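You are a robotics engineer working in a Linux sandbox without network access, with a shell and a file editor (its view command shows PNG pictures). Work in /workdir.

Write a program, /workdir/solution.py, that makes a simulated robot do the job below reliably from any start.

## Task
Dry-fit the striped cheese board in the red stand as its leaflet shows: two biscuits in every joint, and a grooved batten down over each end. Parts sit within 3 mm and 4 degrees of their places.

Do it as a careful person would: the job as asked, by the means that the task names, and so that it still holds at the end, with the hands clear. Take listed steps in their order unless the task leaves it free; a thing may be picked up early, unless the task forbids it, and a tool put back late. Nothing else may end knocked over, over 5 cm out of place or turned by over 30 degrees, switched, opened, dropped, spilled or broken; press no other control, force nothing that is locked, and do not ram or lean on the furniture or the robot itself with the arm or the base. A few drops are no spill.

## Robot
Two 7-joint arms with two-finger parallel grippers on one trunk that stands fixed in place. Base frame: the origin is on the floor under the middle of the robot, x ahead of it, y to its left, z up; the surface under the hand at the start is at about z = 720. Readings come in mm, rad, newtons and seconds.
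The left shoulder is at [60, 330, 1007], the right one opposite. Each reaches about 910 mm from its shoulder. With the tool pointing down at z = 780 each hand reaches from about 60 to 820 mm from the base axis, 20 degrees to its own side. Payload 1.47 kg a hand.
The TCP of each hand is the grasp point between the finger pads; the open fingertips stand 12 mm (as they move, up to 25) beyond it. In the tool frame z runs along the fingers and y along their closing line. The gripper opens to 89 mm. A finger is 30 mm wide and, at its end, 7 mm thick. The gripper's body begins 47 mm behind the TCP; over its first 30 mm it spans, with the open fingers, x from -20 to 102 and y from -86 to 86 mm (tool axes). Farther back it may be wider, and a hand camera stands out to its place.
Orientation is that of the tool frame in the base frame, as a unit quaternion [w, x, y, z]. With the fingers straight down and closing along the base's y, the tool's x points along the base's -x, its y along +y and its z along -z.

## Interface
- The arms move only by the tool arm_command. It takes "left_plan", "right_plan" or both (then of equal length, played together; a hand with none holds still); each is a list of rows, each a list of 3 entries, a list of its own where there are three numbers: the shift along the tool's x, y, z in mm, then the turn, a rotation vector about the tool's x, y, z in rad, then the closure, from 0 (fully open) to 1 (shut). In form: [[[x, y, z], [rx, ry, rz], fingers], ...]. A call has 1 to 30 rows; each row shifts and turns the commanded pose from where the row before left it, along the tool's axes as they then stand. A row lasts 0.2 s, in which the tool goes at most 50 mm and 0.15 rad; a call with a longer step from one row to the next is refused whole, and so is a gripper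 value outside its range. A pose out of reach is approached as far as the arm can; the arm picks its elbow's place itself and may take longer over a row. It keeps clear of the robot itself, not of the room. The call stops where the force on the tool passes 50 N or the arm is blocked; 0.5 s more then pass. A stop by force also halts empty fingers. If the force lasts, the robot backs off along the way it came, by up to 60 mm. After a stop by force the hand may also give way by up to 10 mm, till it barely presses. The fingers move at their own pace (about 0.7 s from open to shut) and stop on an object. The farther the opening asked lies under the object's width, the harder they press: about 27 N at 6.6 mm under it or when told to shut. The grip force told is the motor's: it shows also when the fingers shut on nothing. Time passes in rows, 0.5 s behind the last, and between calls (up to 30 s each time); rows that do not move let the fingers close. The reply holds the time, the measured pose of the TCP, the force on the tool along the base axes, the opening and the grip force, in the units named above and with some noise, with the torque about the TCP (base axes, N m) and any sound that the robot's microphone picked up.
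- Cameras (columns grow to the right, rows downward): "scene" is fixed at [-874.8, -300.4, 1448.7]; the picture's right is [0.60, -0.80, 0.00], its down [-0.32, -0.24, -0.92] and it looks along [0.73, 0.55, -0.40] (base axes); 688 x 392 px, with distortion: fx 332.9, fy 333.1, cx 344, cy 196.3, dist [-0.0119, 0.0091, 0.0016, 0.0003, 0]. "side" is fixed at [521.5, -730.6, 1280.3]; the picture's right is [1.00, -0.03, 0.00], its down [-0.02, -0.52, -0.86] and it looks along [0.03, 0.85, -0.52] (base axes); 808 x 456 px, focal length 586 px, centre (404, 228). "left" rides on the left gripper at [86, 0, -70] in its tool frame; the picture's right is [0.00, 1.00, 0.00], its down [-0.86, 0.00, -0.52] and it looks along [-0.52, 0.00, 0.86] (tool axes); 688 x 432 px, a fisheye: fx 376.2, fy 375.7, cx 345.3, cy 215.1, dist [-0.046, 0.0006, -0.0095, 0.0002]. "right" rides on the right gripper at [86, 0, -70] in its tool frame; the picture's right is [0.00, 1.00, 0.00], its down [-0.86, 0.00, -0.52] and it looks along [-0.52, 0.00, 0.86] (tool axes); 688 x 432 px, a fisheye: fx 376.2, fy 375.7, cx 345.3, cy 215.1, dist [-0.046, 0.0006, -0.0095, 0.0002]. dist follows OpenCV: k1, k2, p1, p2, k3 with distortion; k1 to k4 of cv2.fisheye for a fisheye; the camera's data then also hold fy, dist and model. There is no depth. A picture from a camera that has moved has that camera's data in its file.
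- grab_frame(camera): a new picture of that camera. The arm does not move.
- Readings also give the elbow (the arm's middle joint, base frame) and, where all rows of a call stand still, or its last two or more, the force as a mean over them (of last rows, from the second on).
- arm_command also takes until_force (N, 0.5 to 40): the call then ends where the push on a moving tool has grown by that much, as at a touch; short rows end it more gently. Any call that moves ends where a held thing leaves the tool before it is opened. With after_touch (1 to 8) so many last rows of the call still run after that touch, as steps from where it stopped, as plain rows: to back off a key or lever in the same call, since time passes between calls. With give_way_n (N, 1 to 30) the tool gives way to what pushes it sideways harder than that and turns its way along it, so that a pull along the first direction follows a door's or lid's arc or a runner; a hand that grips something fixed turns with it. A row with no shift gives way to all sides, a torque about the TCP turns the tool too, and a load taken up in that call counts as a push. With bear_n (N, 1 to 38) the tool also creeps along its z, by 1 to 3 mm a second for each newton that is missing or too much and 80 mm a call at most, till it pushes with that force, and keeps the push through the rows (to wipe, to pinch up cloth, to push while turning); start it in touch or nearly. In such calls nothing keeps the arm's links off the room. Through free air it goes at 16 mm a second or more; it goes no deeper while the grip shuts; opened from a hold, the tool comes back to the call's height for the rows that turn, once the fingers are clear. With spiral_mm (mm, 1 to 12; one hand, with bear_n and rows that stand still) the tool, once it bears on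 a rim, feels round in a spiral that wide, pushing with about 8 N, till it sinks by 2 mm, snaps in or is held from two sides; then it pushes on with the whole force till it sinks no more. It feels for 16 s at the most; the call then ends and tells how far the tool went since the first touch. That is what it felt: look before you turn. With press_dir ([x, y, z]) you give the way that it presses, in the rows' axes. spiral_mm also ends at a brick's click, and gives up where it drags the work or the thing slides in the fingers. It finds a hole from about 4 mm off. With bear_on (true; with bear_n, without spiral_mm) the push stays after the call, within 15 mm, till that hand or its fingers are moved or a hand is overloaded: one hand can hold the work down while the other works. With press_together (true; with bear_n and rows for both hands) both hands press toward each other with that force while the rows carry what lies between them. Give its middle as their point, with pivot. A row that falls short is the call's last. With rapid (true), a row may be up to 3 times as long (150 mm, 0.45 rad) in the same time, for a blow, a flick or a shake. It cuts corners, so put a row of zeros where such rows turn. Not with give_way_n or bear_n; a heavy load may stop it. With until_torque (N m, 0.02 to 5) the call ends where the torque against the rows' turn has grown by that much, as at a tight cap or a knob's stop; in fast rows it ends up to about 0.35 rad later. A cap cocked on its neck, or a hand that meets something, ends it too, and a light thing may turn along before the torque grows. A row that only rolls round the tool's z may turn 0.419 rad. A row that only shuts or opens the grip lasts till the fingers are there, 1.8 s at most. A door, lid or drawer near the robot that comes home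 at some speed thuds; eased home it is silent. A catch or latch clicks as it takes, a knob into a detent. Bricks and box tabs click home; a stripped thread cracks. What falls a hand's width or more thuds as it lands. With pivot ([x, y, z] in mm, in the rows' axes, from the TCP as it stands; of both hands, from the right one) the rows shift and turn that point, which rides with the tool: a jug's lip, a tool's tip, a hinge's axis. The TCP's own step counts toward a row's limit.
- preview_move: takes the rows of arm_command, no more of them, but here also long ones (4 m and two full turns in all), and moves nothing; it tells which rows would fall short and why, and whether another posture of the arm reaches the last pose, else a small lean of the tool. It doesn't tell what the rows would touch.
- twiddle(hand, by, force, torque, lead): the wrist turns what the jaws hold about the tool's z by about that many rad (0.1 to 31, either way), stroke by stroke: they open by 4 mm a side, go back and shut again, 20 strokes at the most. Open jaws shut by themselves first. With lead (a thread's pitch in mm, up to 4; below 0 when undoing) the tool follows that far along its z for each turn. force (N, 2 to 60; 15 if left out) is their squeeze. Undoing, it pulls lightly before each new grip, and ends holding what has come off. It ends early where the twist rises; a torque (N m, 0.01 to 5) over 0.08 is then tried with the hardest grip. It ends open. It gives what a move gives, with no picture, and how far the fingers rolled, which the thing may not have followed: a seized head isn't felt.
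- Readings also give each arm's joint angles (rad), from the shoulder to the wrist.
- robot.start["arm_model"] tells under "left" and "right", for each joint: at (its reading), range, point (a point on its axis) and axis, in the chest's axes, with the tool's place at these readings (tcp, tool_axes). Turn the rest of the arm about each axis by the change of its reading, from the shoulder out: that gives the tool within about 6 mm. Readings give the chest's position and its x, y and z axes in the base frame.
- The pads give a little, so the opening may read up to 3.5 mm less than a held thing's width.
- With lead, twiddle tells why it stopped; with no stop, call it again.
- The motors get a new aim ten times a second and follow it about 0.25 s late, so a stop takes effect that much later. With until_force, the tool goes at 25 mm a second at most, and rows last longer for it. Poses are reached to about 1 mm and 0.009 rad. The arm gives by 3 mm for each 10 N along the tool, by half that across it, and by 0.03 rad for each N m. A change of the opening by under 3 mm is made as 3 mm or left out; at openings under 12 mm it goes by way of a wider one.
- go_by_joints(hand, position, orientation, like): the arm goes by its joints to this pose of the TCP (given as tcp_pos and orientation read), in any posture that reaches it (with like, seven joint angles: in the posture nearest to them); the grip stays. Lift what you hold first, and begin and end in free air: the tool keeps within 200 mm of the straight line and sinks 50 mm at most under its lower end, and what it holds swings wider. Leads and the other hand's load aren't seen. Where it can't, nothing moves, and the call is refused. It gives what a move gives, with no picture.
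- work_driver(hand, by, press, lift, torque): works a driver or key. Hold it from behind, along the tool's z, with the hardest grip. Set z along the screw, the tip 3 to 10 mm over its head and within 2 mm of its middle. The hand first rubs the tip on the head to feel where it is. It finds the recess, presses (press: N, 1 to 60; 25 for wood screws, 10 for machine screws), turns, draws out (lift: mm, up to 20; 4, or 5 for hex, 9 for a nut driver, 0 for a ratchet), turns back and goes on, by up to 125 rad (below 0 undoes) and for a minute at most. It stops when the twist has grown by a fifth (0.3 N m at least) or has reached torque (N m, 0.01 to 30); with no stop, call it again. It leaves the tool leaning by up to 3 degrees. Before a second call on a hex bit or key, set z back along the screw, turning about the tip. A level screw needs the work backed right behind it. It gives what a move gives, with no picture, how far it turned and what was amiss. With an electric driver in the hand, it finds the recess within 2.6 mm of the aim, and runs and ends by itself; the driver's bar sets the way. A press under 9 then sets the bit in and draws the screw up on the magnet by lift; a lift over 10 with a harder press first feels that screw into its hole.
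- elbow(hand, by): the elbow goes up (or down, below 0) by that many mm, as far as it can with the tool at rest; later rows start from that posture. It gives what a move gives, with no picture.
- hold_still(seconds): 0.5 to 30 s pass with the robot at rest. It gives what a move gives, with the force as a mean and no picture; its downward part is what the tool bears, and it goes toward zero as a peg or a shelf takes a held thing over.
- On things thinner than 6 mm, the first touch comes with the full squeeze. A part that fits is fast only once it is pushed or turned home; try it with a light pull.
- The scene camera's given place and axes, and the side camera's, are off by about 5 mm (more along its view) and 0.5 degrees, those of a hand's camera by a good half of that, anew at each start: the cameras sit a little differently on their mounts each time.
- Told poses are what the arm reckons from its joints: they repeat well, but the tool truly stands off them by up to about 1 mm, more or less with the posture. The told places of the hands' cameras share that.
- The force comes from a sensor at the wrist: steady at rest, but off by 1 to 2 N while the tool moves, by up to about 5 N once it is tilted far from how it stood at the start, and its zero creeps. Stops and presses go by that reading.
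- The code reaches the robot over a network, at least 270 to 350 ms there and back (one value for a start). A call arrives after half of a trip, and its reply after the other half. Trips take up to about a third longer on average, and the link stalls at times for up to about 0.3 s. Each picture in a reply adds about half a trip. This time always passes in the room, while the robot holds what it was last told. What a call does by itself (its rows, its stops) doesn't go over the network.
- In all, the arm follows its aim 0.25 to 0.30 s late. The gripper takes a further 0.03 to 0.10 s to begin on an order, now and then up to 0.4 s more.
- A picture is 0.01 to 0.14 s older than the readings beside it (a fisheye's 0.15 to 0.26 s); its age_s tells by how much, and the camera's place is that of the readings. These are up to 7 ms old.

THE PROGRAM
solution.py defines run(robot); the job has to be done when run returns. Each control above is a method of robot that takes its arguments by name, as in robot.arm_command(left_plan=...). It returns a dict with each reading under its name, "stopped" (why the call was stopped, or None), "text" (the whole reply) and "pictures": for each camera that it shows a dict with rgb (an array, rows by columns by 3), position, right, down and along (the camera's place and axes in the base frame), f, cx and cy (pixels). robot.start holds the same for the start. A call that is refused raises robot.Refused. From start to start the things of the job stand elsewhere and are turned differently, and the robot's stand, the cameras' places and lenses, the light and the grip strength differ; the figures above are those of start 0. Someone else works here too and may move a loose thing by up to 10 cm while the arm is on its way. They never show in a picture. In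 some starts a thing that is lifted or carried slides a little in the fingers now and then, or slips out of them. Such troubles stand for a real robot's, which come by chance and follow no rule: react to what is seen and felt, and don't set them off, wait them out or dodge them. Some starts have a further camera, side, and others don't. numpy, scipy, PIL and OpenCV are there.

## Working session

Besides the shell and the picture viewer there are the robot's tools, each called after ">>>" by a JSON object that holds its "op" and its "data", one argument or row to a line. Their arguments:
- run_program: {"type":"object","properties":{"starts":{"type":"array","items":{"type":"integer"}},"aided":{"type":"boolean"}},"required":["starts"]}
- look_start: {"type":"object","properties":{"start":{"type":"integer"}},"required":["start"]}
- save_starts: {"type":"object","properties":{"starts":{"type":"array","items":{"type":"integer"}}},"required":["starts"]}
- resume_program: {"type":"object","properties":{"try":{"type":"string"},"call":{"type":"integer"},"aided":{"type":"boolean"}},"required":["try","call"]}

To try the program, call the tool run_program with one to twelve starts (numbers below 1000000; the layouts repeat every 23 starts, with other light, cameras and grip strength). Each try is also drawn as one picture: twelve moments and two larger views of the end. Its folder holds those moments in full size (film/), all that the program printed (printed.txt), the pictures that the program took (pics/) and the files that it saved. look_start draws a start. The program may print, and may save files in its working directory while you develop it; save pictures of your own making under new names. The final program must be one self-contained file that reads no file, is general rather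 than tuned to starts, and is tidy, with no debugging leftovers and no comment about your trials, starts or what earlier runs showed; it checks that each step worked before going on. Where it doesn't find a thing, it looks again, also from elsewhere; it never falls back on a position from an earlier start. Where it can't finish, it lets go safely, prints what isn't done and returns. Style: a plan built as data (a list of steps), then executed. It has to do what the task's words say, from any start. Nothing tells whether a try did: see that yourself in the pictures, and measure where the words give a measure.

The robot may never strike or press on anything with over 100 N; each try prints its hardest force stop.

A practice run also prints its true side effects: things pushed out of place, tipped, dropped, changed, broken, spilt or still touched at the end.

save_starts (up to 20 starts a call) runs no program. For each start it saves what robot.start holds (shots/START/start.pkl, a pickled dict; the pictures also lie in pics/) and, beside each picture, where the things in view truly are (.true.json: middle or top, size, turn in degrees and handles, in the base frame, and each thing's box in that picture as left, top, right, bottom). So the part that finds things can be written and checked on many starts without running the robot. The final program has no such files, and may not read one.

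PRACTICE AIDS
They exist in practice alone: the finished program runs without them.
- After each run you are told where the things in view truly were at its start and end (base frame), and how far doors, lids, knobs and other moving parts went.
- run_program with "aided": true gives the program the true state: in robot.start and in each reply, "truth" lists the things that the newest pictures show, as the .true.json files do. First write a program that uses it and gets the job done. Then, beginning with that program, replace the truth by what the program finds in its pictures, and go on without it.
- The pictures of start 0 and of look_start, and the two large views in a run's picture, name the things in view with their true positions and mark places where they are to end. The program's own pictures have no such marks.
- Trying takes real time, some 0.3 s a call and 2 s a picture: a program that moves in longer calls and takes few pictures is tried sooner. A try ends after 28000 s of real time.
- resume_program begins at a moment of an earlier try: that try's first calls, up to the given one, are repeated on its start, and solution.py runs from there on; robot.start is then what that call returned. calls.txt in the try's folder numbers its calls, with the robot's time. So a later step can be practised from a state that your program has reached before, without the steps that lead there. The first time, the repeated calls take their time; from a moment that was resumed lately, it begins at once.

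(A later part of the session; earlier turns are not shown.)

```bash
cd /workdir; cat src/12_edges.py; cat src/20_find.py
```

```text
# ---------------------------------------------------------------- fitting shapes to the edges in pictures

EDGE_NOISE = 0.25  # pixels


def facing(pieces, eye):
    """Edge pieces (middle, half span, outward direction) with that direction made square to the line of sight."""
    normal = np.cross(pieces[:, 1], pieces[:, 0] - eye)
    normal /= np.linalg.norm(normal, axis=1, keepdims=True)
    normal *= np.where(np.sum(normal * pieces[:, 2], axis=1) < 0, -1.0, 1.0)[:, None]
    return np.stack([pieces[:, 0], pieces[:, 1], normal], axis=1)


def cut_edge(start, end, count, *directions):
    """An edge as short pieces: rows of middle, half span and the directions given."""
    ends = np.linspace(start, end, count + 1)
    return [[(a + b) / 2, (b - a) / 2, *directions] for a, b in zip(ends, ends[1:])]


class Shape:
    """A prism: its section runs anticlockwise in the first two of the axes named, and piece tells how long the
    pieces of its edges are along each of its own axes."""

    def __init__(self, size, section, axes, piece):
        self.half = np.array(size, float) / 2
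        rise = UP * self.half[axes[2]]
        corners = np.array([[*point, 0.0] for point in section])
        sides = np.roll(corners, -1, axis=0) - corners
        sides /= np.linalg.norm(sides, axis=1, keepdims=True)
        normals = np.cross(sides, UP)
        sharp = np.sum(sides * np.roll(sides, 1, axis=0), axis=1) < 0.8
        pieces = []
        for i, (corner, side, normal) in enumerate(zip(corners, sides, normals)):
            j = (i + 1) % len(corners)
            start, end = corner + side * sharp[i], corners[j] - side * sharp[j]
            for way in (1, -1):
                count = math.ceil(np.linalg.norm(end - start) / piece[axes[np.abs(side).argmax()]])
                pieces += cut_edge(start + way * rise, end + way * rise, count, normal, way * UP)
            if sharp[i] and np.cross(sides[i - 1], side)[2] > 0:
                count = math.ceil(2 * rise[2] / piece[axes[2]])
                pieces += cut_edge(corner - rise + UP, corner + rise - UP, count, normal, normals[i - 1])
        self.pieces = np.array(pieces)[..., np.argsort(axes)]

    def box(self, pose):
        return Box(pose, self.half)

    def only(self, wanted):
        """The shape with just those edge pieces whose middles pass a test."""
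        shape = copy.copy(self)
        shape.pieces = self.pieces[wanted(*self.pieces[:, 0].T)]
        return shape

    def edges(self, view, pose, floor):
        """The pieces that border a face turned to the camera and lie above the floor."""
        eye = pose.to_local(view.camera.p)
        middle, span, first, second = self.pieces.transpose(1, 0, 2)
        sight = (eye - middle) / np.linalg.norm(eye - middle, axis=1, keepdims=True)
        shown = np.maximum(np.sum(first * sight, axis=1), np.sum(second * sight, axis=1)) > 0.2
        shown &= pose.to_base(middle)[:, 2] > floor
        return facing(np.stack([middle, span, first + second], axis=1)[shown], eye)


def both_ends(half_section):
    return [*half_section, *[(-u, -v) for u, v in half_section]]


def stave_section():
    (x, y), (tip, tongue) = STAVE[:2] / 2, (STAVE[0] / 2 + TONGUE[0], TONGUE[1] / 2)
    return both_ends([(x, -y), (x, -tongue), (tip, -tongue), (tip, tongue), (x, tongue), (x, y)])


def biscuit_section():
    x, z = BISCUIT[[0, 2]] / 2
    radius = (x * x + z * z) / (2 * z)
    angles = np.linspace(1, -1, 9)[:-1] * math.asin(x / radius)
    return both_ends([(radius * math.sin(a), radius * math.cos(a) + z - radius) for a in angles])


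def batten_section():
    (x, y), lip, floor, groove = BATTEN[:2] / 2, BATTEN[0] / 2 - LIP_CHAMFER, BATTEN[0] / 2 - GROOVE[0], GROOVE[1] / 2
    return [(lip, y), (-x, y), (-x, -y), (lip, -y), (lip, -groove), (floor, -groove), (floor, groove), (lip, groove)]


STAND_SHAPE = Shape(STAND, both_ends([STAND[:2] * (0.5, -0.5), STAND[:2] / 2]), (0, 1, 2), (20.0, 9.0, 20.0))
STAVE_SHAPE = Shape(STAVE + [2 * TONGUE[0], 0, 0], stave_section(), (0, 1, 2), (12.0, 2.5, 12.0))
BISCUIT_SHAPE = Shape(BISCUIT, biscuit_section(), (0, 2, 1), (10.0, 4.0, 10.0))
BATTEN_SHAPE = Shape(BATTEN, batten_section(), (0, 1, 2), (4.5, 4.5, 12.0))
BATTEN_END = BATTEN_SHAPE.only(lambda x, y, z: (z > BATTEN[2] / 2 - 1) & ((x < 1 - BATTEN[0] / 2) | (abs(y) > BATTEN[1] / 2 - 1)))


class Profiles:
    """Colour contrast across each edge piece, as a function of the offset from it."""

    STEP = 0.15

    def __init__(self, view, pose, pieces, reach, brighter_outside=False):
        self.view, self.pieces = view, pieces
        self.middle = pose.to_base(pieces[:, 0])
        span, self.normal = pieces[:, 1] @ pose.R.T, pieces[:, 2] @ pose.R.T
        margin = 8
        count = int(reach / self.STEP) + margin
        offsets = np.arange(-count, count + 1) * self.STEP
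        along = np.linspace(-0.92, 0.92, 13)
        points = (self.middle[:, None, None] + along[:, None, None] * span[:, None, None]
                  + offsets[:, None] * self.normal[:, None, None])
        colours, seen = view.sample(points)
        slope = gaussian_filter1d(colours.mean(1), 2.5, axis=1, order=1) / self.STEP
        contrast = np.maximum(slope.sum(2), 0) / 1.7 if brighter_outside else np.linalg.norm(slope, axis=2)
        self.seen = minimum_filter1d(seen.all(1), 9, axis=1)[:, margin:-margin]
        self.contrast = contrast[:, margin:-margin] * self.seen
        self.offsets = offsets[margin:-margin]

    def support(self, shifts):
        """How well the pieces lie on edges when they are offset by each row of shifts."""
        value = np.log1p(self.contrast / 6.0)
        index = np.clip(np.round((shifts - self.offsets[0]) / self.STEP).astype(int), 0, len(self.offsets) - 1)
        return value[np.arange(len(value)), index].sum(-1)

    def peaks(self, least=3.0):
        """The pieces that show an edge, and the pixel at which each shows it."""
        c = self.contrast
        is_peak = np.zeros(c.shape, bool)
        is_peak[:, 1:-1] = ((c[:, 1:-1] >= c[:, :-2]) & (c[:, 1:-1] > c[:, 2:])
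                            & self.seen[:, :-2] & self.seen[:, 2:])
        weighted = c * is_peak * np.exp(-(self.offsets / self.offsets[-1]) ** 2)
        rows = np.flatnonzero(weighted.max(1) > least)
        best = weighted[rows].argmax(1)
        before, top, after = (c[rows, best + k] for k in (-1, 0, 1))
        offset = self.offsets[best] + self.STEP * 0.5 * (before - after) / (before - 2 * top + after - 1e-9)
        return self.pieces[rows], self.view.project(self.middle[rows] + offset[:, None] * self.normal[rows])

    def in_sight(self):
        return self.pieces[self.seen[:, len(self.offsets) // 2]]


def edge_gaps(view, camera, pose, pieces, pixels):
    """Distance in pixels by which found edges lie outside the projected pieces."""
    middle = pieces[:, 0]
    a, b, c = view.project(pose.to_base([middle, middle + 0.05 * pieces[:, 1], middle + 0.2 * pieces[:, 2]]), camera)
    across = (b - a)[:, ::-1] * [1, -1]
    across /= np.linalg.norm(across, axis=1, keepdims=True) + 1e-12
    across *= np.sign(np.sum(across * (c - a), axis=1))[:, None]
    return np.sum(across * (pixels - a), axis=1)


def solve(gaps, leeway):
    """Robust least squares: the parameters, each held near zero by its leeway, that close the gaps."""
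    leeway = np.asarray(leeway, float)

    def residuals(x):
        gap = gaps(x * leeway) / EDGE_NOISE
        return np.concatenate([np.sign(gap) * 2.0 * np.sqrt(np.log1p(gap * gap / 4.0) + 1e-12), x])

    plain = least_squares(lambda x: np.concatenate([gaps(x * leeway) / EDGE_NOISE, x]),
                          np.zeros(len(leeway)), loss="soft_l1", f_scale=2.0, max_nfev=25).x
    return least_squares(residuals, plain, max_nfev=25).x * leeway


def best_step(sights, pose, slack, size):
    """Coarse search, within the slack, for the shift and turn with most edge support."""
    counts = np.minimum(np.ceil(slack / np.repeat([0.6, 0.6 / size], 3)), [45, 20, 20, 20, 20, 20]).astype(int)
    steps = np.stack(np.meshgrid(*[np.linspace(-s, s, 2 * n + 1) for s, n in zip(slack, counts)]), -1).reshape(-1, 6)
    score = -0.3 * np.sum((steps / np.maximum(slack, 1e-9)) ** 2, axis=1)
    for view, pieces in sights:
        effect = np.hstack([pieces[:, 2], np.cross(pieces[:, 0], pieces[:, 2])])
        score += Profiles(view, pose, pieces, (np.abs(effect) @ slack).max() + 1.0).support(steps @ effect.T)
    return steps[score.argmax()]


def locate(views, shape, guess, slack, leeway, floor=BENCH_Z + 2, whole=True):
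    """Moves a guessed pose onto the edges seen.

    Slack is how far to search and leeway how far the guess is trusted, as shifts and turns in its own axes.
    Returns the pose and the share of the edges in sight that were found, lengthwise or crosswise, whichever is less.
    Unless the whole pose is asked for, the ends may be out of sight.
    """
    def sights(pose):
        pairs = [(view, shape.edges(view, pose, floor)) for view in views]
        return [(view, pieces) for view, pieces in pairs if len(pieces)]

    slack = np.array(slack, float)
    step = best_step(sights(guess), guess, slack, shape.half.max())
    for reach in (1.5, 1.2, 0.9):
        pose, searched = guess.nudged(step), step * (slack > 0)
        profiles = [Profiles(view, pose, pieces, reach) for view, pieces in sights(pose)]
        found = [(profile.view, *profile.peaks()) for profile in profiles]
        if not found:
            return guess, 0.0

        def gaps(x):
            moved = guess.nudged(searched + x[:6])
            return np.concatenate([edge_gaps(view, view.camera, moved, pieces, pixels) - x[6]
                                   for view, pieces, pixels in found])

        change = solve(gaps, [*leeway, 0.2])
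        step = searched + change[:6]
    matched = np.concatenate([pieces for _, pieces, _ in found])[np.abs(gaps(change)) < 1.2]
    in_sight = np.concatenate([profile.in_sight() for profile in profiles])
    found, sought = (np.bincount(np.abs(pieces[:, 1, 0]) > 1e-6, minlength=2) for pieces in (matched, in_sight))
    crosswise, lengthwise = found / np.maximum(sought, 1)
    if not whole and (crosswise < 0.4 or sought[0] < 2):
        return guess.nudged(step * [0, 1, 1, 1, 1, 1]), lengthwise * (sought[1] > 5)
    return guess.nudged(step), min(crosswise, lengthwise)


def best_fit(fits):
    return max(fits, key=lambda fit: fit[1])


def edge_strength(views, shape, pose, floor=BENCH_Z + 2):
    """How sharply the pictures show the edges of a thing at this pose."""
    sights = [(view, shape.edges(view, pose, floor)) for view in views]
    return sum(np.log1p(Profiles(view, pose, pieces, 0.45).contrast.max(1) / 6.0).sum() for view, pieces in sights if len(pieces))


def locate_resting(views, shape, guess, shift, twist, floor=BENCH_Z + 2, whole=True):
    """Locates a thing that rests at a known height and may only be shifted, and twisted about the vertical."""
    upright = np.abs(guess.R[2]) > 0.7
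    slack = [*np.where(upright, 0.0, shift), *np.where(upright, twist, 0.0)]
    leeway = [*np.where(upright, 1.0, 2.0), *np.where(upright, max(twist, 0.004) / 2, 0.002)]
    return locate(views, shape, guess, slack, leeway, floor, whole)


def locate_top(views, shape, guess, shift, twist, whole=True):
    """Locates a resting thing by the edges of its top alone."""
    return locate_resting(views, shape, guess, shift, twist, shape.box(guess).corners()[:, 2].max() - 6.0, whole)


def locate_held(view, shape, expected):
    """Locates a gripped thing, which can only have slid in the plane of the finger pads. The camera sees just the tip
    of a biscuit and the upper end of a batten."""
    if shape is BISCUIT_SHAPE:
        pose, share = locate([view], shape, expected, [8, 0, 0, 0, 0, 0], [4, 0.5, 0.3, 0.003, 0.003, 0.005])
        return pose if share > 0.4 else expected, 1.0
    if shape is BATTEN_SHAPE:
        views, guesses = [view.uncovered()], [expected.raised(-drop) for drop in range(0, 50, 8)]
        fits = [locate(views, BATTEN_END, guess, [8, 0, 4, 0, 0, 0], [4, 0.5, 4, 0.002, 0.002, 0.01]) for guess in guesses]
        return max(fits, key=lambda fit: edge_strength(views, BATTEN_END, fit[0]))
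    pose, share = locate([view], shape, expected, [10, 0.6, 9, 0, 0, 0], [5, 0.5, 3, 0.003, 0.003, 0.005], whole=False)
    slid = abs(expected.to_local(pose.p)[0]) > 1.5 or expected.p[2] - pose.p[2] > 2.5
    return pose if slid else expected, share


def rolled_fits(views, shape, guess, degrees, across, along):
    """The poses of a thing that may lie anyhow, located once for each of these rolls about its length."""
    length = shape.half == shape.half.max()
    for roll in np.radians(degrees):
        pose = guess * Pose(R=turn(length * roll))
        pose = locate(views, shape, pose, [*~length * across, *length * 0.2], [1, 1, 1, 0.05, 0.05, 0.05], 0.0)[0]
        yield locate(views, shape, pose, [*length * along, *~length * 3.0 / shape.half.max()], [2, 2, 2, 0.1, 0.1, 0.1], 0.0)[0]


def mean_edge_strength(views, shape, pose):
    return edge_strength(views, shape, pose, 0.0) / sum(len(shape.edges(view, pose, 0.0)) for view in views)


def locate_offered(views, shape, expected):
    """Locates a thing in the other hand. A biscuit that is held by its tips may have rolled."""
    rolls = (0, 20, -20, 40, -40) if shape is BISCUIT_SHAPE else (0,)
    poses = [expected, *rolled_fits(views, shape, expected, rolls, 6.0, shape.half.max() / 5)]
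    return max(poses, key=lambda pose: mean_edge_strength(views, shape, pose))


# ---------------------------------------------------------------- finding things on the bench

FARTHEST_X = 865.0  # that a hand can get a part from; the leaflet with its drawings stands beyond
ALL_YAWS = np.radians(np.arange(0.0, 180.0, 3.0))


def chroma(colours):
    """Redness and blueness, free of brightness."""
    logs = np.log(np.asarray(colours) + 6.0)
    return np.stack([logs[..., 0] - logs[..., 1], logs[..., 2] - logs[..., 1]], -1)


class PlanView:
    """The bench as seen from straight above, resampled from one picture at chosen heights."""

    PITCH = 2.0
    X = np.arange(440.0, 960.0, PITCH)
    Y = np.arange(-620.0, 660.0, PITCH)

    def __init__(self, view):
        self.view = view
        colours, seen = self.at(BENCH_Z)
        tints = chroma(colours)
        near = seen & ((self.X > 500) & (self.X < 840))[:, None] & (np.abs(self.Y) < 400)
        green = near & (tints.sum(-1) < np.percentile(tints.sum(-1)[near], 60)) & (tints[..., 0] < 0.05)
        green &= np.linalg.norm(tints - np.median(tints[green], axis=0), axis=-1) < 0.1
        self.bench = np.median(colours[green], axis=0)

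    def at(self, z):
        colours, seen = self.view.sample(self.grid(z))
        return cv2.GaussianBlur(colours, (0, 0), 0.6), seen

    def tints(self, z):
        """Redness, blueness and brightness against the bench, and where they are seen."""
        colours, seen = self.at(z)
        shift = chroma(colours) - chroma(self.bench)
        return shift[..., 0], shift[..., 1], colours.sum(-1) / self.bench.sum(), seen

    @classmethod
    def grid(cls, z):
        x, y = np.meshgrid(cls.X, cls.Y, indexing="ij")
        return np.stack([x, y, np.full_like(x, z)], -1)

    @classmethod
    def place(cls, row, column):
        return np.array([cls.X[0] + row * cls.PITCH, cls.Y[0] + column * cls.PITCH])


def ramp(value, low, high):
    return np.clip((value - low) / (high - low), 0.0, 1.0)


# How much a colour, given as redness, blueness and brightness against the bench, looks like each material.
MATERIALS = {
    "maple": lambda r, b, v: ramp(v, 1.04, 1.2) * ramp(r, 0.38, 0.3),
    "cherry": lambda r, b, v: ramp(r, 0.25, 0.33) * ramp(b, -0.14, -0.21) * ramp(v, 0.4, 0.55),
    "walnut": lambda r, b, v: ramp(r, 0.22, 0.3) * ramp(r, 0.72, 0.6) * ramp(b, -0.26, -0.18) * ramp(v, 1.1, 0.95),
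    "red": lambda r, b, v: ramp(r, 0.5, 0.65) * ramp(b, -0.2, -0.1),
    "blue": lambda r, b, v: ramp(b, 0.15, 0.28) * ramp(v, 1.0, 0.85) * ramp(r, 0.25, 0.15),
    "beech": lambda r, b, v: ramp(r - b, 0.1, 0.35),
    "oak": lambda r, b, v: ramp(r, 0.18, 0.26) * ramp(b, -0.08, -0.16),
    "not bench": lambda r, b, v: np.maximum(ramp(np.hypot(r, b), 0.06, 0.12), ramp(v, 1.15, 1.27)),
}


def material_map(plans, material, z):
    """How far the pictures that see a place at this height agree on the material there."""
    total, count = 0.0, 0.0
    for plan in plans:
        *tints, seen = plan.tints(z)
        total, count = total + MATERIALS[material](*tints) * seen, count + seen
    return (total / np.maximum(count, 1)).astype(np.float32)


def column_map(plans, material, heights):
    """Where the material may stand through all of these heights: no picture shows anything else there."""
    column, count = 1.0, 0
    for plan, z in itertools.product(plans, heights):
        *tints, seen = plan.tints(z)
        column, count = np.minimum(column, np.where(seen, MATERIALS[material](*tints), 1.0)), count + seen
    return (column * (count >= len(heights))).astype(np.float32)


def find_bars(image, length, width, count, yaws, least=0.3):
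    """The best separate places (score, xy, yaw) of a bar of this size in a plan image."""
    flank = 7.0
    half = int((math.hypot(length, width) / 2 + flank) / PlanView.PITCH) + 1
    x, y = np.mgrid[-half:half + 1, -half:half + 1] * PlanView.PITCH
    scores = []
    for yaw in yaws:
        along, across = np.abs(x * math.cos(yaw) + y * math.sin(yaw)), np.abs(y * math.cos(yaw) - x * math.sin(yaw))
        outside = np.maximum(along - length / 2, across - width / 2)
        core, rim = ramp(outside, 0.5, -1.5), ramp(outside, 0.5, 2.5) * (outside < flank)
        kernel = (core / core.sum() - rim / rim.sum()).astype(np.float32)
        scores.append(cv2.filter2D(image, -1, kernel, borderType=cv2.BORDER_CONSTANT))
    best, which = np.max(scores, axis=0) * (PlanView.X < FARTHEST_X)[:, None], np.argmax(scores, axis=0)
    bars = []
    while len(bars) < count and best.max() > least:
        cell = np.unravel_index(best.argmax(), best.shape)
        xy, yaw = PlanView.place(*cell), yaws[which[cell]]
        bars.append((float(best[cell]), xy, yaw))
        local = Pose.level([*xy, 0], yaw).to_local(PlanView.grid(0.0))
        best[(np.abs(local[..., 0]) < 0.75 * length + 8) & (np.abs(local[..., 1]) < width + 6)] = 0
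    return bars


def slot_contrast(view, stave):
    """How much darker a stave's top is where its slots would be; None if that isn't in view."""
    along = np.add.outer([-SLOT_OFFSET, SLOT_OFFSET], np.linspace(-20, 20, 12)).ravel()
    lines = [[[x, y, STAVE[2] / 2] for x in along] for y in (-5.5, -1.2, 0, 1.2, 5.5)]
    colours, seen = view.sample(stave.to_base(lines))
    if seen.all(0).sum() < 8:
        return None
    level = colours[:, seen.all(0)].sum(-1).mean(1)
    return 1.0 - level[1:4].min() / level[[0, 4]].mean()


def groove_contrast(views, batten):
    """How far the place of the groove in a batten's upper end differs in colour from the wood beside it."""
    patch = np.array([[x, y, BATTEN[2] / 2] for x in (-2, 0, 2) for y in (-2, 0, 2)])
    total = 0.0
    for view in views:
        colours, seen = view.sample(batten.to_base([patch + [(BATTEN[0] - GROOVE[0]) / 2, 0, 0], patch - [2, 0, 0]]))
        total += seen.all() * np.abs(np.diff(np.log(colours.mean(1) + 6.0), axis=0)).sum()
    return total


def locate_standing_batten(views, middle, shift):
    """Locates a batten that stands near a place, turned any way."""
    fits = [locate_resting(views, BATTEN_SHAPE, Pose.level(middle, yaw), shift, 0.3, HOLDER_Z + 2) for yaw in 2 * ALL_YAWS[::5]]
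    pose, share = max(fits, key=lambda fit: edge_strength(views, BATTEN_SHAPE, fit[0], HOLDER_Z + 2))
    return max((pose, pose.half_turned()), key=lambda way: groove_contrast(views, way)), share


class Survey:
    """What a few pictures from above show on the bench."""

    def __init__(self, views):
        self.views, self.plans = views, [PlanView(view) for view in views]
        self.bare = np.zeros((len(PlanView.X), len(PlanView.Y)), bool)
        for plan in self.plans:
            *tints, seen = plan.tints(BENCH_Z)
            self.bare |= seen & (MATERIALS["not bench"](*tints) < 0.5)

    def bare_share(self, box, near, far):
        """How much bare bench there is between these distances from a box's footprint."""
        distance = box.distance(PlanView.grid(box.pose.p[2]))
        ring = (distance > near) & (distance < far)
        return self.bare[ring].sum() / max(ring.sum(), 1)

    def nearest_views(self, point):
        return sorted(self.views, key=lambda view: np.linalg.norm(view.camera.p - point))[:2]

    def refined(self, shape, guess):
        """A level thing's pose from the picture that shows its top best, and the share of its edges found."""
        pose, share = best_fit(locate_top([view], shape, guess, (22.0, 4.0, 4.0), 0.04) for view in self.nearest_views(guess.p))
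        return Pose.level([*pose.p[:2], guess.p[2]], pose.yaw), share

    def stand(self):
        """The stand's pose, with its x to the robot's left."""
        image = material_map(self.plans, "red", BENCH_Z + STAND[2])
        for _, xy, yaw in find_bars(image, *STAND[:2], 1, ALL_YAWS, least=0.5):
            pose, share = self.refined(STAND_SHAPE, Pose.level([*xy, BENCH_Z + STAND[2] / 2], yaw))
            if share > 0.5:
                return pose
        return None

    def rack(self):
        """The blue biscuit rack, as a box."""
        blue = (material_map(self.plans, "blue", BENCH_Z + RACK[2]) > 0.4).astype(np.uint8)
        blue = cv2.morphologyEx(blue, cv2.MORPH_CLOSE, np.ones((11, 11), np.uint8))
        blue = cv2.morphologyEx(blue, cv2.MORPH_OPEN, np.ones((25, 25), np.uint8))
        contours, _ = cv2.findContours(blue, cv2.RETR_EXTERNAL, cv2.CHAIN_APPROX_SIMPLE)
        contours = [c for c in contours if 0.5 < cv2.contourArea(c) * PlanView.PITCH ** 2 / RACK[:2].prod() < 1.5]
        if not contours:
            return None
        (column, row), _, degrees = cv2.minAreaRect(max(contours, key=cv2.contourArea))
        return Box(Pose.level([*PlanView.place(row, column), BENCH_Z + RACK[2] / 2], -math.radians(degrees)), RACK / 2)

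    def staves(self, wanted, taken):
        """As many of the wanted kinds of stave as stand on edge on the bench, clear of the boxes taken."""
        z, bars, staves = BENCH_Z + STAVE[2], [], []
        standing = column_map(self.plans, "not bench", (BENCH_Z + 2, z - 2))
        for wood in sorted({kind.wood for kind in wanted}):
            image = material_map(self.plans, wood, z) * standing
            bars += [(score, wood, Pose.level([*xy, z - STAVE[2] / 2], yaw))
                     for score, xy, yaw in find_bars(image, STAVE[0] + TONGUE[0], STAVE[1], 5, ALL_YAWS, least=0.4)]
        wanted = list(wanted)
        for _, wood, guess in sorted(bars, key=lambda bar: -bar[0]):
            box, kinds = STAVE_SHAPE.box(guess), [kind for kind in wanted if kind.wood == wood]
            if not kinds or self.bare_share(box, 5, 30) < 0.3 or any(box.gap(other) < -4 for other in taken):
                continue
            pose, share = self.refined(STAVE_SHAPE, guess)
            contrasts = [slot_contrast(view, pose) for view in self.nearest_views(pose.p)]
            slots_up = next((contrast for contrast in contrasts if contrast is not None), 0.0) > 0.2
            kind = min(kinds, key=lambda k: (k is TOP_STAVE) == slots_up)
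            upside_down = wood == "walnut" and (kind is TOP_STAVE) == slots_up
            if share > 0.65:
                staves.append(Part(kind, pose, True, upside_down))
                wanted.remove(kind)
                taken = [*taken, box]
        return staves

    def biscuits(self, rack, count, taken):
        """The biscuits that stand in the rack."""
        grid = PlanView.grid(BISCUIT_RACKED_Z)
        inside = np.all([rack.grown([-3, -3, 9]).distance(grid) < 0, *[box.distance(grid) > 8 for box in taken]], axis=0)
        image = (material_map(self.plans, "beech", BISCUIT_RACKED_Z + 4) * inside).astype(np.float32)
        yaws = rack.pose.yaw + np.array([0.0, math.pi / 2])
        return [Part(OVAL_BISCUIT, Pose.level([*xy, BISCUIT_RACKED_Z], yaw))
                for _, xy, yaw in find_bars(image, BISCUIT[0] - 4, BISCUIT[1] + 1, count, yaws, least=0.25)]

    def battens(self, count, holder, taken):
        """The battens that stand in their holder or on the bench."""
        image = column_map(self.plans, "oak", np.linspace(HOLDER_Z + 20, BENCH_Z + BATTEN[2] - 3, 5))
        battens = []
        for _, xy, _ in find_bars(image, *BATTEN[:2], 8, ALL_YAWS[::5], least=0.5):
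            free = holder is not None and holder.distance([*xy, holder.pose.p[2]]) > 0
            guess = Part(GROOVED_BATTEN, Pose([*xy, BENCH_Z + BATTEN[2] / 2 if free else BATTEN_RACKED_Z]))
            apart = all(box.distance(guess.pose.p) > 20 for box in taken)
            if len(battens) < count and apart and self.bare_share(guess.box, 30, 70) > 0.3:
                pose, share = locate_standing_batten(self.nearest_views(guess.pose.p), guess.pose.p, 3.0)
                if share > 0.3:
                    battens.append(Part(GROOVED_BATTEN, Pose.level(guess.pose.p, pose.yaw), free))
        return battens

    def parts(self, wanted, rack, holder, taken):
        """As many of the wanted parts as are to be seen."""
        return (self.staves([kind for kind in wanted if kind.shape is STAVE_SHAPE], taken)
                + self.biscuits(rack, wanted.count(OVAL_BISCUIT), taken)
                + self.battens(wanted.count(GROOVED_BATTEN), holder, taken))


def holder_of(battens):
    """The block in which two battens stand."""
    if len(battens) < 2:
        return None
    a, b = (batten.pose.p[:2] for batten in battens)
    return Box(Pose.level([*(a + b) / 2, HOLDER_Z - HOLDER[2] / 2], math.atan2(*(b - a)[::-1])), HOLDER / 2)
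```

```bash
cd /workdir; cat dev/t46.py; cat dev/t32.py; cat dev/inj.py; cat dev/h.py
```

```text
exec(open('/workdir/dev/t42.py').read().split("if __name__=='__main__':\n  np")[0])
np.set_printoptions(precision=2,suppress=True)
PLAIN=Shape(BATTEN, both_ends([BATTEN[:2]*(0.5,-0.5),BATTEN[:2]/2]),(0,1,2),(4.5,4.5,12.0))
def side(view,b):
    eye=unit(b.to_local(view.camera.p))
    if eye[0]<0.3: return None
    lines=[[[12.0,y,z] for z in np.linspace(-70,70,24)] for y in (-7,-3,0,3,7)]
    c,seen=view.sample(b.to_base(lines))
    if seen.all(0).sum()<8: return None
    l=c[:,seen.all(0)].sum(-1).mean(1); return round(float(1-l[1:4].min()/l[[0,4]].mean()),2)
for run in sys.argv[1:]:
    last=None
    for s in loadst(run):
        if s['tag'] not in('sharp','offer') or s['shape']!='batten': continue
        t=truth(run,s,s['pose'][0])
        if t is None or np.linalg.norm(t['centre']-s['pose'][0])>20 or t['centre']==last: continue
        last=t['centre']; V=sviews(s); t0=time.time()
        if s['tag']=='sharp':
            w=StrayWood(V,swood(s)); F=list(rolled_fits(w.views,PLAIN,Pose(*s['guess']),(0,22,-22,45,-45,67,-67,90),4.0,3.0)); V=w.views
            sc=[mean_edge_strength(V,PLAIN,f)*w.likeness(PLAIN,f) for f in F]; b=F[np.argmax(sc)]
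        else: sc=[0]; b=locate_offered(V,PLAIN,Pose(*s['guess']))
        print(run[-6:],s['call'],s['tag'],(b.p-t['centre']).round(1),b.R[2],'%.0fs'%(time.time()-t0),[[side(v,x) for v in V] for x in (b,b.half_turned())],['%.1f'%groove_contrast(V,x) for x in (b,b.half_turned())])
# offline Job.survey on recorded pictures
__name__='x'
exec(open('/workdir/dev/t28.py').read().split('steps=leaflet_steps')[0])
def gcalls(run): return [int(l.split()[0]) for l in open('/workdir/runs/'+run+'/calls.txt') if 'grab_frame' in l]
class FR: start=pickle.load(open('/workdir/shots/0/start.pkl','rb'))
Q=[]
_r=Survey.refined
def rr(s,shape,g):
    p,q=_r(s,shape,g); Q.append(round(float(q),2)); return p,q
Survey.refined=rr
def survey(j,V):
    it=itertools.cycle([V[i:i+2] for i in range(0,len(V),2)])
    j.overview=lambda hand,st:[v.behind([p.box for p in j.board()]) for v in next(it)]
    Q.clear(); j.survey()
def rep(j): return [(p.kind.name[:3],p.pose.p.round().tolist(),p.pose.R[2].round(2).tolist()) for p in j.loose if p.fallen]
if sys.argv[1]=='first':
    for d in sorted(glob.glob('/workdir/runs/009_*')+glob.glob('/workdir/runs/016_*'))[int(sys.argv[2])::2]:
        run=os.path.basename(d)
        try: V=views_of(run,gcalls(run)[:4])
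        except Exception as e: print(run,'skip',e); continue
        j=Job(FR); survey(j,V); print(d[-7:],len(j.loose),Q,rep(j))
else:
  for run,lo,hi,n in (('018_start1',29,40,0),('018_start2',29,40,0),('018_start6',44,55,0),('018_start4',86,108,1),('016_start33',297,314,14),('016_start29',476,493,11)):
    G=gcalls(run); j=Job(FR); survey(j,views_of(run,G[:4]))
    for s in j.steps[:n]: j.fitted[s]=s.part; j.put_in[s]=None
    t=time.time(); survey(j,views_of(run,[c for c in G if lo<=c<=hi])); print(run,len(j.loose),Q,rep(j),[k.name for k in j.missing()],'%.0fs'%(time.time()-t))


# ======== dev harness: drop injection
_INJ={'left':None,'right':None,'n':0,'done':set()}
def _arm(r,j,hold):
    pass
def _before_take(j,hold):
    i=_INJ['i']; rng=_INJ['rng']
    p=_PROB(i,hold.part.kind) if (i not in _INJ['done'] and not hold.part.fallen) else 0.0
    _INJ['pending']=(hold.grip.hand,int(rng.integers(*_ROWS)),i) if rng.random()<p else None
_wrap(Job,'take',None,_before_take)
class _Inj:
    def __init__(s,r): s._r=r; s.start=r.start; s.Refused=r.Refused
    def __getattr__(s,name): return getattr(s._r,name)
    def arm_command(s,**k):
        P=_INJ.get('pending')
        if P and P[0].load and P[0].side+'_plan' in k:
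            hand,n,i=P; key=hand.side+'_plan'; rows=k[key]
            if 'until_force' in k: _INJ['pending']=None
            elif n>=len(rows): _INJ['pending']=(hand,n-len(rows),i)
            else:
                _INJ['pending']=None; _INJ['done'].add(i); c=1-(hand.grip_width+10)/89
                d=s._r.arm_command(**{key:(rows[:n]+[[a,b,c] for a,b,_ in rows[n:n+3]]+[[[0,0,0],[0,0,0],c]])[:30]})
                d=s._r.arm_command(**{key:[[[0,0,0],[0,0,0],1.0]]}); _N['call']+=1
                _log('INJECTED',hand.load.kind.name,d[hand.side+'_tcp_pos']); d['stopped']='injected'
                return d
        return s._r.arm_command(**k)
_run2=run
class _Stop(Exception): pass
def _maybe_stop(j,step):
    if j.steps.index(step)>=_LAST: raise _Stop()
_fit0=Job.fit
def _fit1(j,step):
    _INJ['i']=j.steps.index(step); _maybe_stop(j,step)
    if _ONLY is None or _INJ['i'] in _ONLY: _fit0(j,step)
Job.fit=_fit1
def run(robot):
    _INJ['rng']=np.random.default_rng(int(abs(robot.start['left_tcp_pos'][0]*1000+robot.start['pictures']['scene']['position'][0]*77))+_SEED)
    _run2(_Inj(robot))


# ======== dev harness: logging only
import pickle as _pk, time as _time, traceback as _tb
np.set_printoptions(precision=1,suppress=True,linewidth=200)
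_LOG=None; _N={'call':0,'pic':0,'t':0.0,'img':0}; _FITS=[]; _TR={}
def _log(*a):
    print('%4d %6.1f'%(_N['call'],_N['t']),*a,file=_LOG,flush=True)
def _d(pose,ref):
    d=ref.inverse()*pose; return 'd%s r%s'%(d.p,(1000*Rotation.from_matrix(d.R).as_rotvec()).round())
class _Robot:
    def __init__(s,r): s._r=r; s.start=r.start; s.Refused=r.Refused
    def __getattr__(s,name):
        f=getattr(s._r,name)
        def g(**k):
            d=f(**k); _N['call']+=1; _N['t']=d.get('time_s',_N['t'])
            if name=='grab_frame':
                _N['pic']=_N['call']; _N['truth']=d.get('truth'); _TR[_N['call']]=d.get('truth')
            if d.get('stopped') or 'ound' in d['text'] : _log('   !',name,{a:b for a,b in k.items() if 'plan' not in a},str(d.get('stopped'))[:70],[l for l in d['text'].split('\n') if 'ound' in l])
            return d
        return g
def _wrap(obj,name,after=None,before=None):
    f=obj[name] if isinstance(obj,dict) else getattr(obj,name)
    def g(*a,**k):
        if before: before(*a,**k)
        try: r=f(*a,**k)
        except Mishap as e:
            if not getattr(e,'seen',0): _log('   MISHAP in',name,e); e.seen=1
            raise
        if after: after(r,*a,**k)
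        return r
    if isinstance(obj,dict): obj[name]=g
    else: setattr(obj,name,g)
_SH={id(STAND_SHAPE):'stand',id(STAVE_SHAPE):'stave',id(BISCUIT_SHAPE):'biscuit',id(BATTEN_SHAPE):'batten',id(BATTEN_END):'batten'}
def _after_locate(r,views,shape,guess,slack,leeway,floor=BENCH_Z+2,whole=True):
    if _N.get('quiet'): return
    v=views[0]
    T=_N.get('truth') or []; T=T.get('things',T) if isinstance(T,dict) else T
    T=sorted([t for t in T if isinstance(t,dict) and _SH[id(shape)] in t.get('name','') and 'centre' in t],key=lambda t:np.linalg.norm(t['centre']-r[0].p))
    tr=' TRUE%s err%s yaw%s tilt%s'%(np.array(T[0]['centre']).astype(int),r[0].p-T[0]['centre'],T[0].get('yaw'),T[0].get('tilt')) if T else ''
    _log('      fit',_SH[id(shape)],'pic',getattr(v,'n',None),_d(r[0],guess),'q%.2f'%r[1],tr)
    _FITS.append(dict(n=getattr(v,'n',None),cam=(v.camera.p,v.camera.R),clear=cv2.imencode('.png',np.minimum(v.clear/2,255).astype(np.uint8))[1],shape=_SH[id(shape)],guess=(guess.p,guess.R),pose=(r[0].p,r[0].R),q=r[1],slack=slack,leeway=leeway,floor=floor))
_wrap(globals(),'locate',_after_locate)
def _tag(r,h,*a,**k): r.n=_N['pic']
_wrap(Hand,'view',_tag)
def _st(t):
    s=stance_of(t,0); return '%s az%d pi%d le%d'%(s[:3],*np.degrees(s[3:]).round())
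_wrap(Hand,'travel',lambda r,h,goal,*a,**k:_log('    travel',h.side,_st(h.tool),'miss %.1f'%h.miss(h.aim),'q',h.joints))
_wrap(Hand,'settle',lambda r,h,goal,*a,**k:_log('    settle',h.tool.p-goal.p,'miss %.1f'%h.miss(goal),'f',h.force))
_wrap(Hand,'feel',lambda r,h,goal,*a,**k:_log('    feel',r,h.tool.p-goal.p,'f',h.force,'w',h.opening))
_wrap(Hand,'shut',lambda r,h,*a,**k:_log('    shut w',h.opening,'f',h.force,'err',h.tool.p-h.aim.p))
_wrap(Hand,'play')
_wrap(Hand,'take_posture',lambda r,h,like,o:_log('    posture',h.side,h.joints,'like',like))
_wrap(Job,'lower',lambda r,*a,**k:_log('   lower -> %.1f'%r))
_wrap(Job,'see_fitted',lambda r,j,*a,**k:_log('   check',r and (r[0].p-r[1].p)@j.stand.R))
_wrap(Job,'check'); _wrap(Job,'put_back',None,lambda j,h:_log('PUTBACK'))
_wrap(Job,'recover',None,lambda j:_log('RECOVER',j.active.side,_st(j.active.tool),'w',j.active.opening))
_wrap(Job,'take_aim',lambda r,j,hold,step:_log('   aim',(r.pose.p-hold.part.pose.p)@j.stand.R,'%.0f'%(1000*turn_between(hold.part.pose.R,r.pose.R)[2])))
_wrap(Job,'fit',None,lambda j,step:_log('STEP',step.name))
_wrap(Job,'set_aside',None,lambda j,part,step:_log('ASIDE',part.kind.name,part.pose.p))
_wrap(Job,'take',None,lambda j,hold:_log('  take',hold.part.kind.name,hold.part.pose.p,'yaw %.1f'%np.degrees(hold.part.pose.yaw),hold.grip.hand.side,'tilt',hold.tilt))
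def _true(kind,p):
    T=_N.get('truth') or []; T=T.get('things',T) if isinstance(T,dict) else T
    T=sorted([t for t in T if isinstance(t,dict) and _SH[id(kind.shape)] in t.get('name','') and 'centre' in t],key=lambda t:np.linalg.norm(t['centre']-p))
    return ' TRUE%s err%s yaw%s tilt%s'%(np.array(T[0]['centre']).astype(int),p-T[0]['centre'],T[0].get('yaw'),T[0].get('tilt')) if T else ''
def _pp(part): return '%s %s up%s yaw%d'%(part.kind.name[:8],part.pose.p,part.pose.R[2].round(2).tolist(),np.degrees(part.pose.yaw))+_true(part.kind,part.pose.p)
_ST=[]
def _keep(tag,views,shape,pose,wooden,**k):
    _ST.append(dict(tag=tag,call=_N['call'],views=[dict(n=v.n,cam=(v.camera.p,v.camera.R),bench=v.bench,clear=cv2.imencode('.png',np.minimum(v.clear/2,255).astype(np.uint8))[1]) for v in views],shape=_SH[id(shape)],pose=pose and (pose.p,pose.R),wooden=[(b.pose.p,b.pose.R,b.half) for b in wooden],**k))
_wrap(StrayWood,'sharpened',lambda r,s,shape,guess:(_keep('sharp',s.raw,shape,r,s.wooden,guess=(guess.p,guess.R)),_log('   sharpened',_d(r,guess),'like %.2f'%s.likeness(shape,r))))
_wrap(globals(),'locate_offered',lambda r,views,shape,exp:(_keep('offer',views,shape,r,[],guess=(exp.p,exp.R)),_log('   offered',_d(r,exp),'%.2f'%mean_edge_strength(views,shape,r))))
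_wrap(Job,'drag',lambda r,j,hold,shift:_log('  DRAGGED',shift,_pp(hold.part)))
_swinit=StrayWood.__init__
def _sw(s,views,wooden): _swinit(s,views,wooden); s.raw=views; s.wooden=wooden
StrayWood.__init__=_sw
_wrap(StrayWood,'find',lambda r,s,shape,area:(_keep('find',s.raw,shape,r[0],s.wooden,area=np.packbits(area),q=r[1]),_log('   find',_SH[id(shape)],r[0] and r[0].p,'like %.2f'%r[1])))
_wrap(Job,'study',lambda r,j,part:_log('  STUDIED',_pp(part)))
_wrap(Job,'see_offered',lambda r,j,g,grip:_log('  OFFERED',r,_pp(g.held())))
_wrap(Job,'take_over',lambda r,j,g,grip:_log('  TAKEN OVER')); _wrap(Job,'retrieve')
_wrap(Job,'set_down',lambda r,*a,**k:_log('  SETDOWN',_pp(r)))
def _sv(r,j):
    _N['quiet']=0; _log('SURVEY stand',j.stand.p,'%.1f'%np.degrees(j.stand.yaw),[(p.kind.name[:3]+'F'*int(p.fallen),p.pose.p.round().tolist(),round(np.degrees(p.pose.yaw))) for p in j.loose])
_wrap(Job,'survey',_sv,lambda j:_N.update(quiet=1))
_run=run
_print=print
def print(*a,**k):
    if k: return _print(*a,**k)
    _print(str(' '.join(map(str,a)))[:110])
def run(robot):
    global _LOG
    _LOG=open('log.txt','w')
    try: _run(_Robot(robot))
    except Exception: _log(_tb.format_exc()); print(_tb.format_exc()[-600:])
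    print('calls',_N['call'],'t',_N['t'])
    _pk.dump(_ST,open('strays.pkl','wb')); _pk.dump(_FITS,open('fits.pkl','wb')); _pk.dump(_TR,open('truth.pkl','wb'))
```

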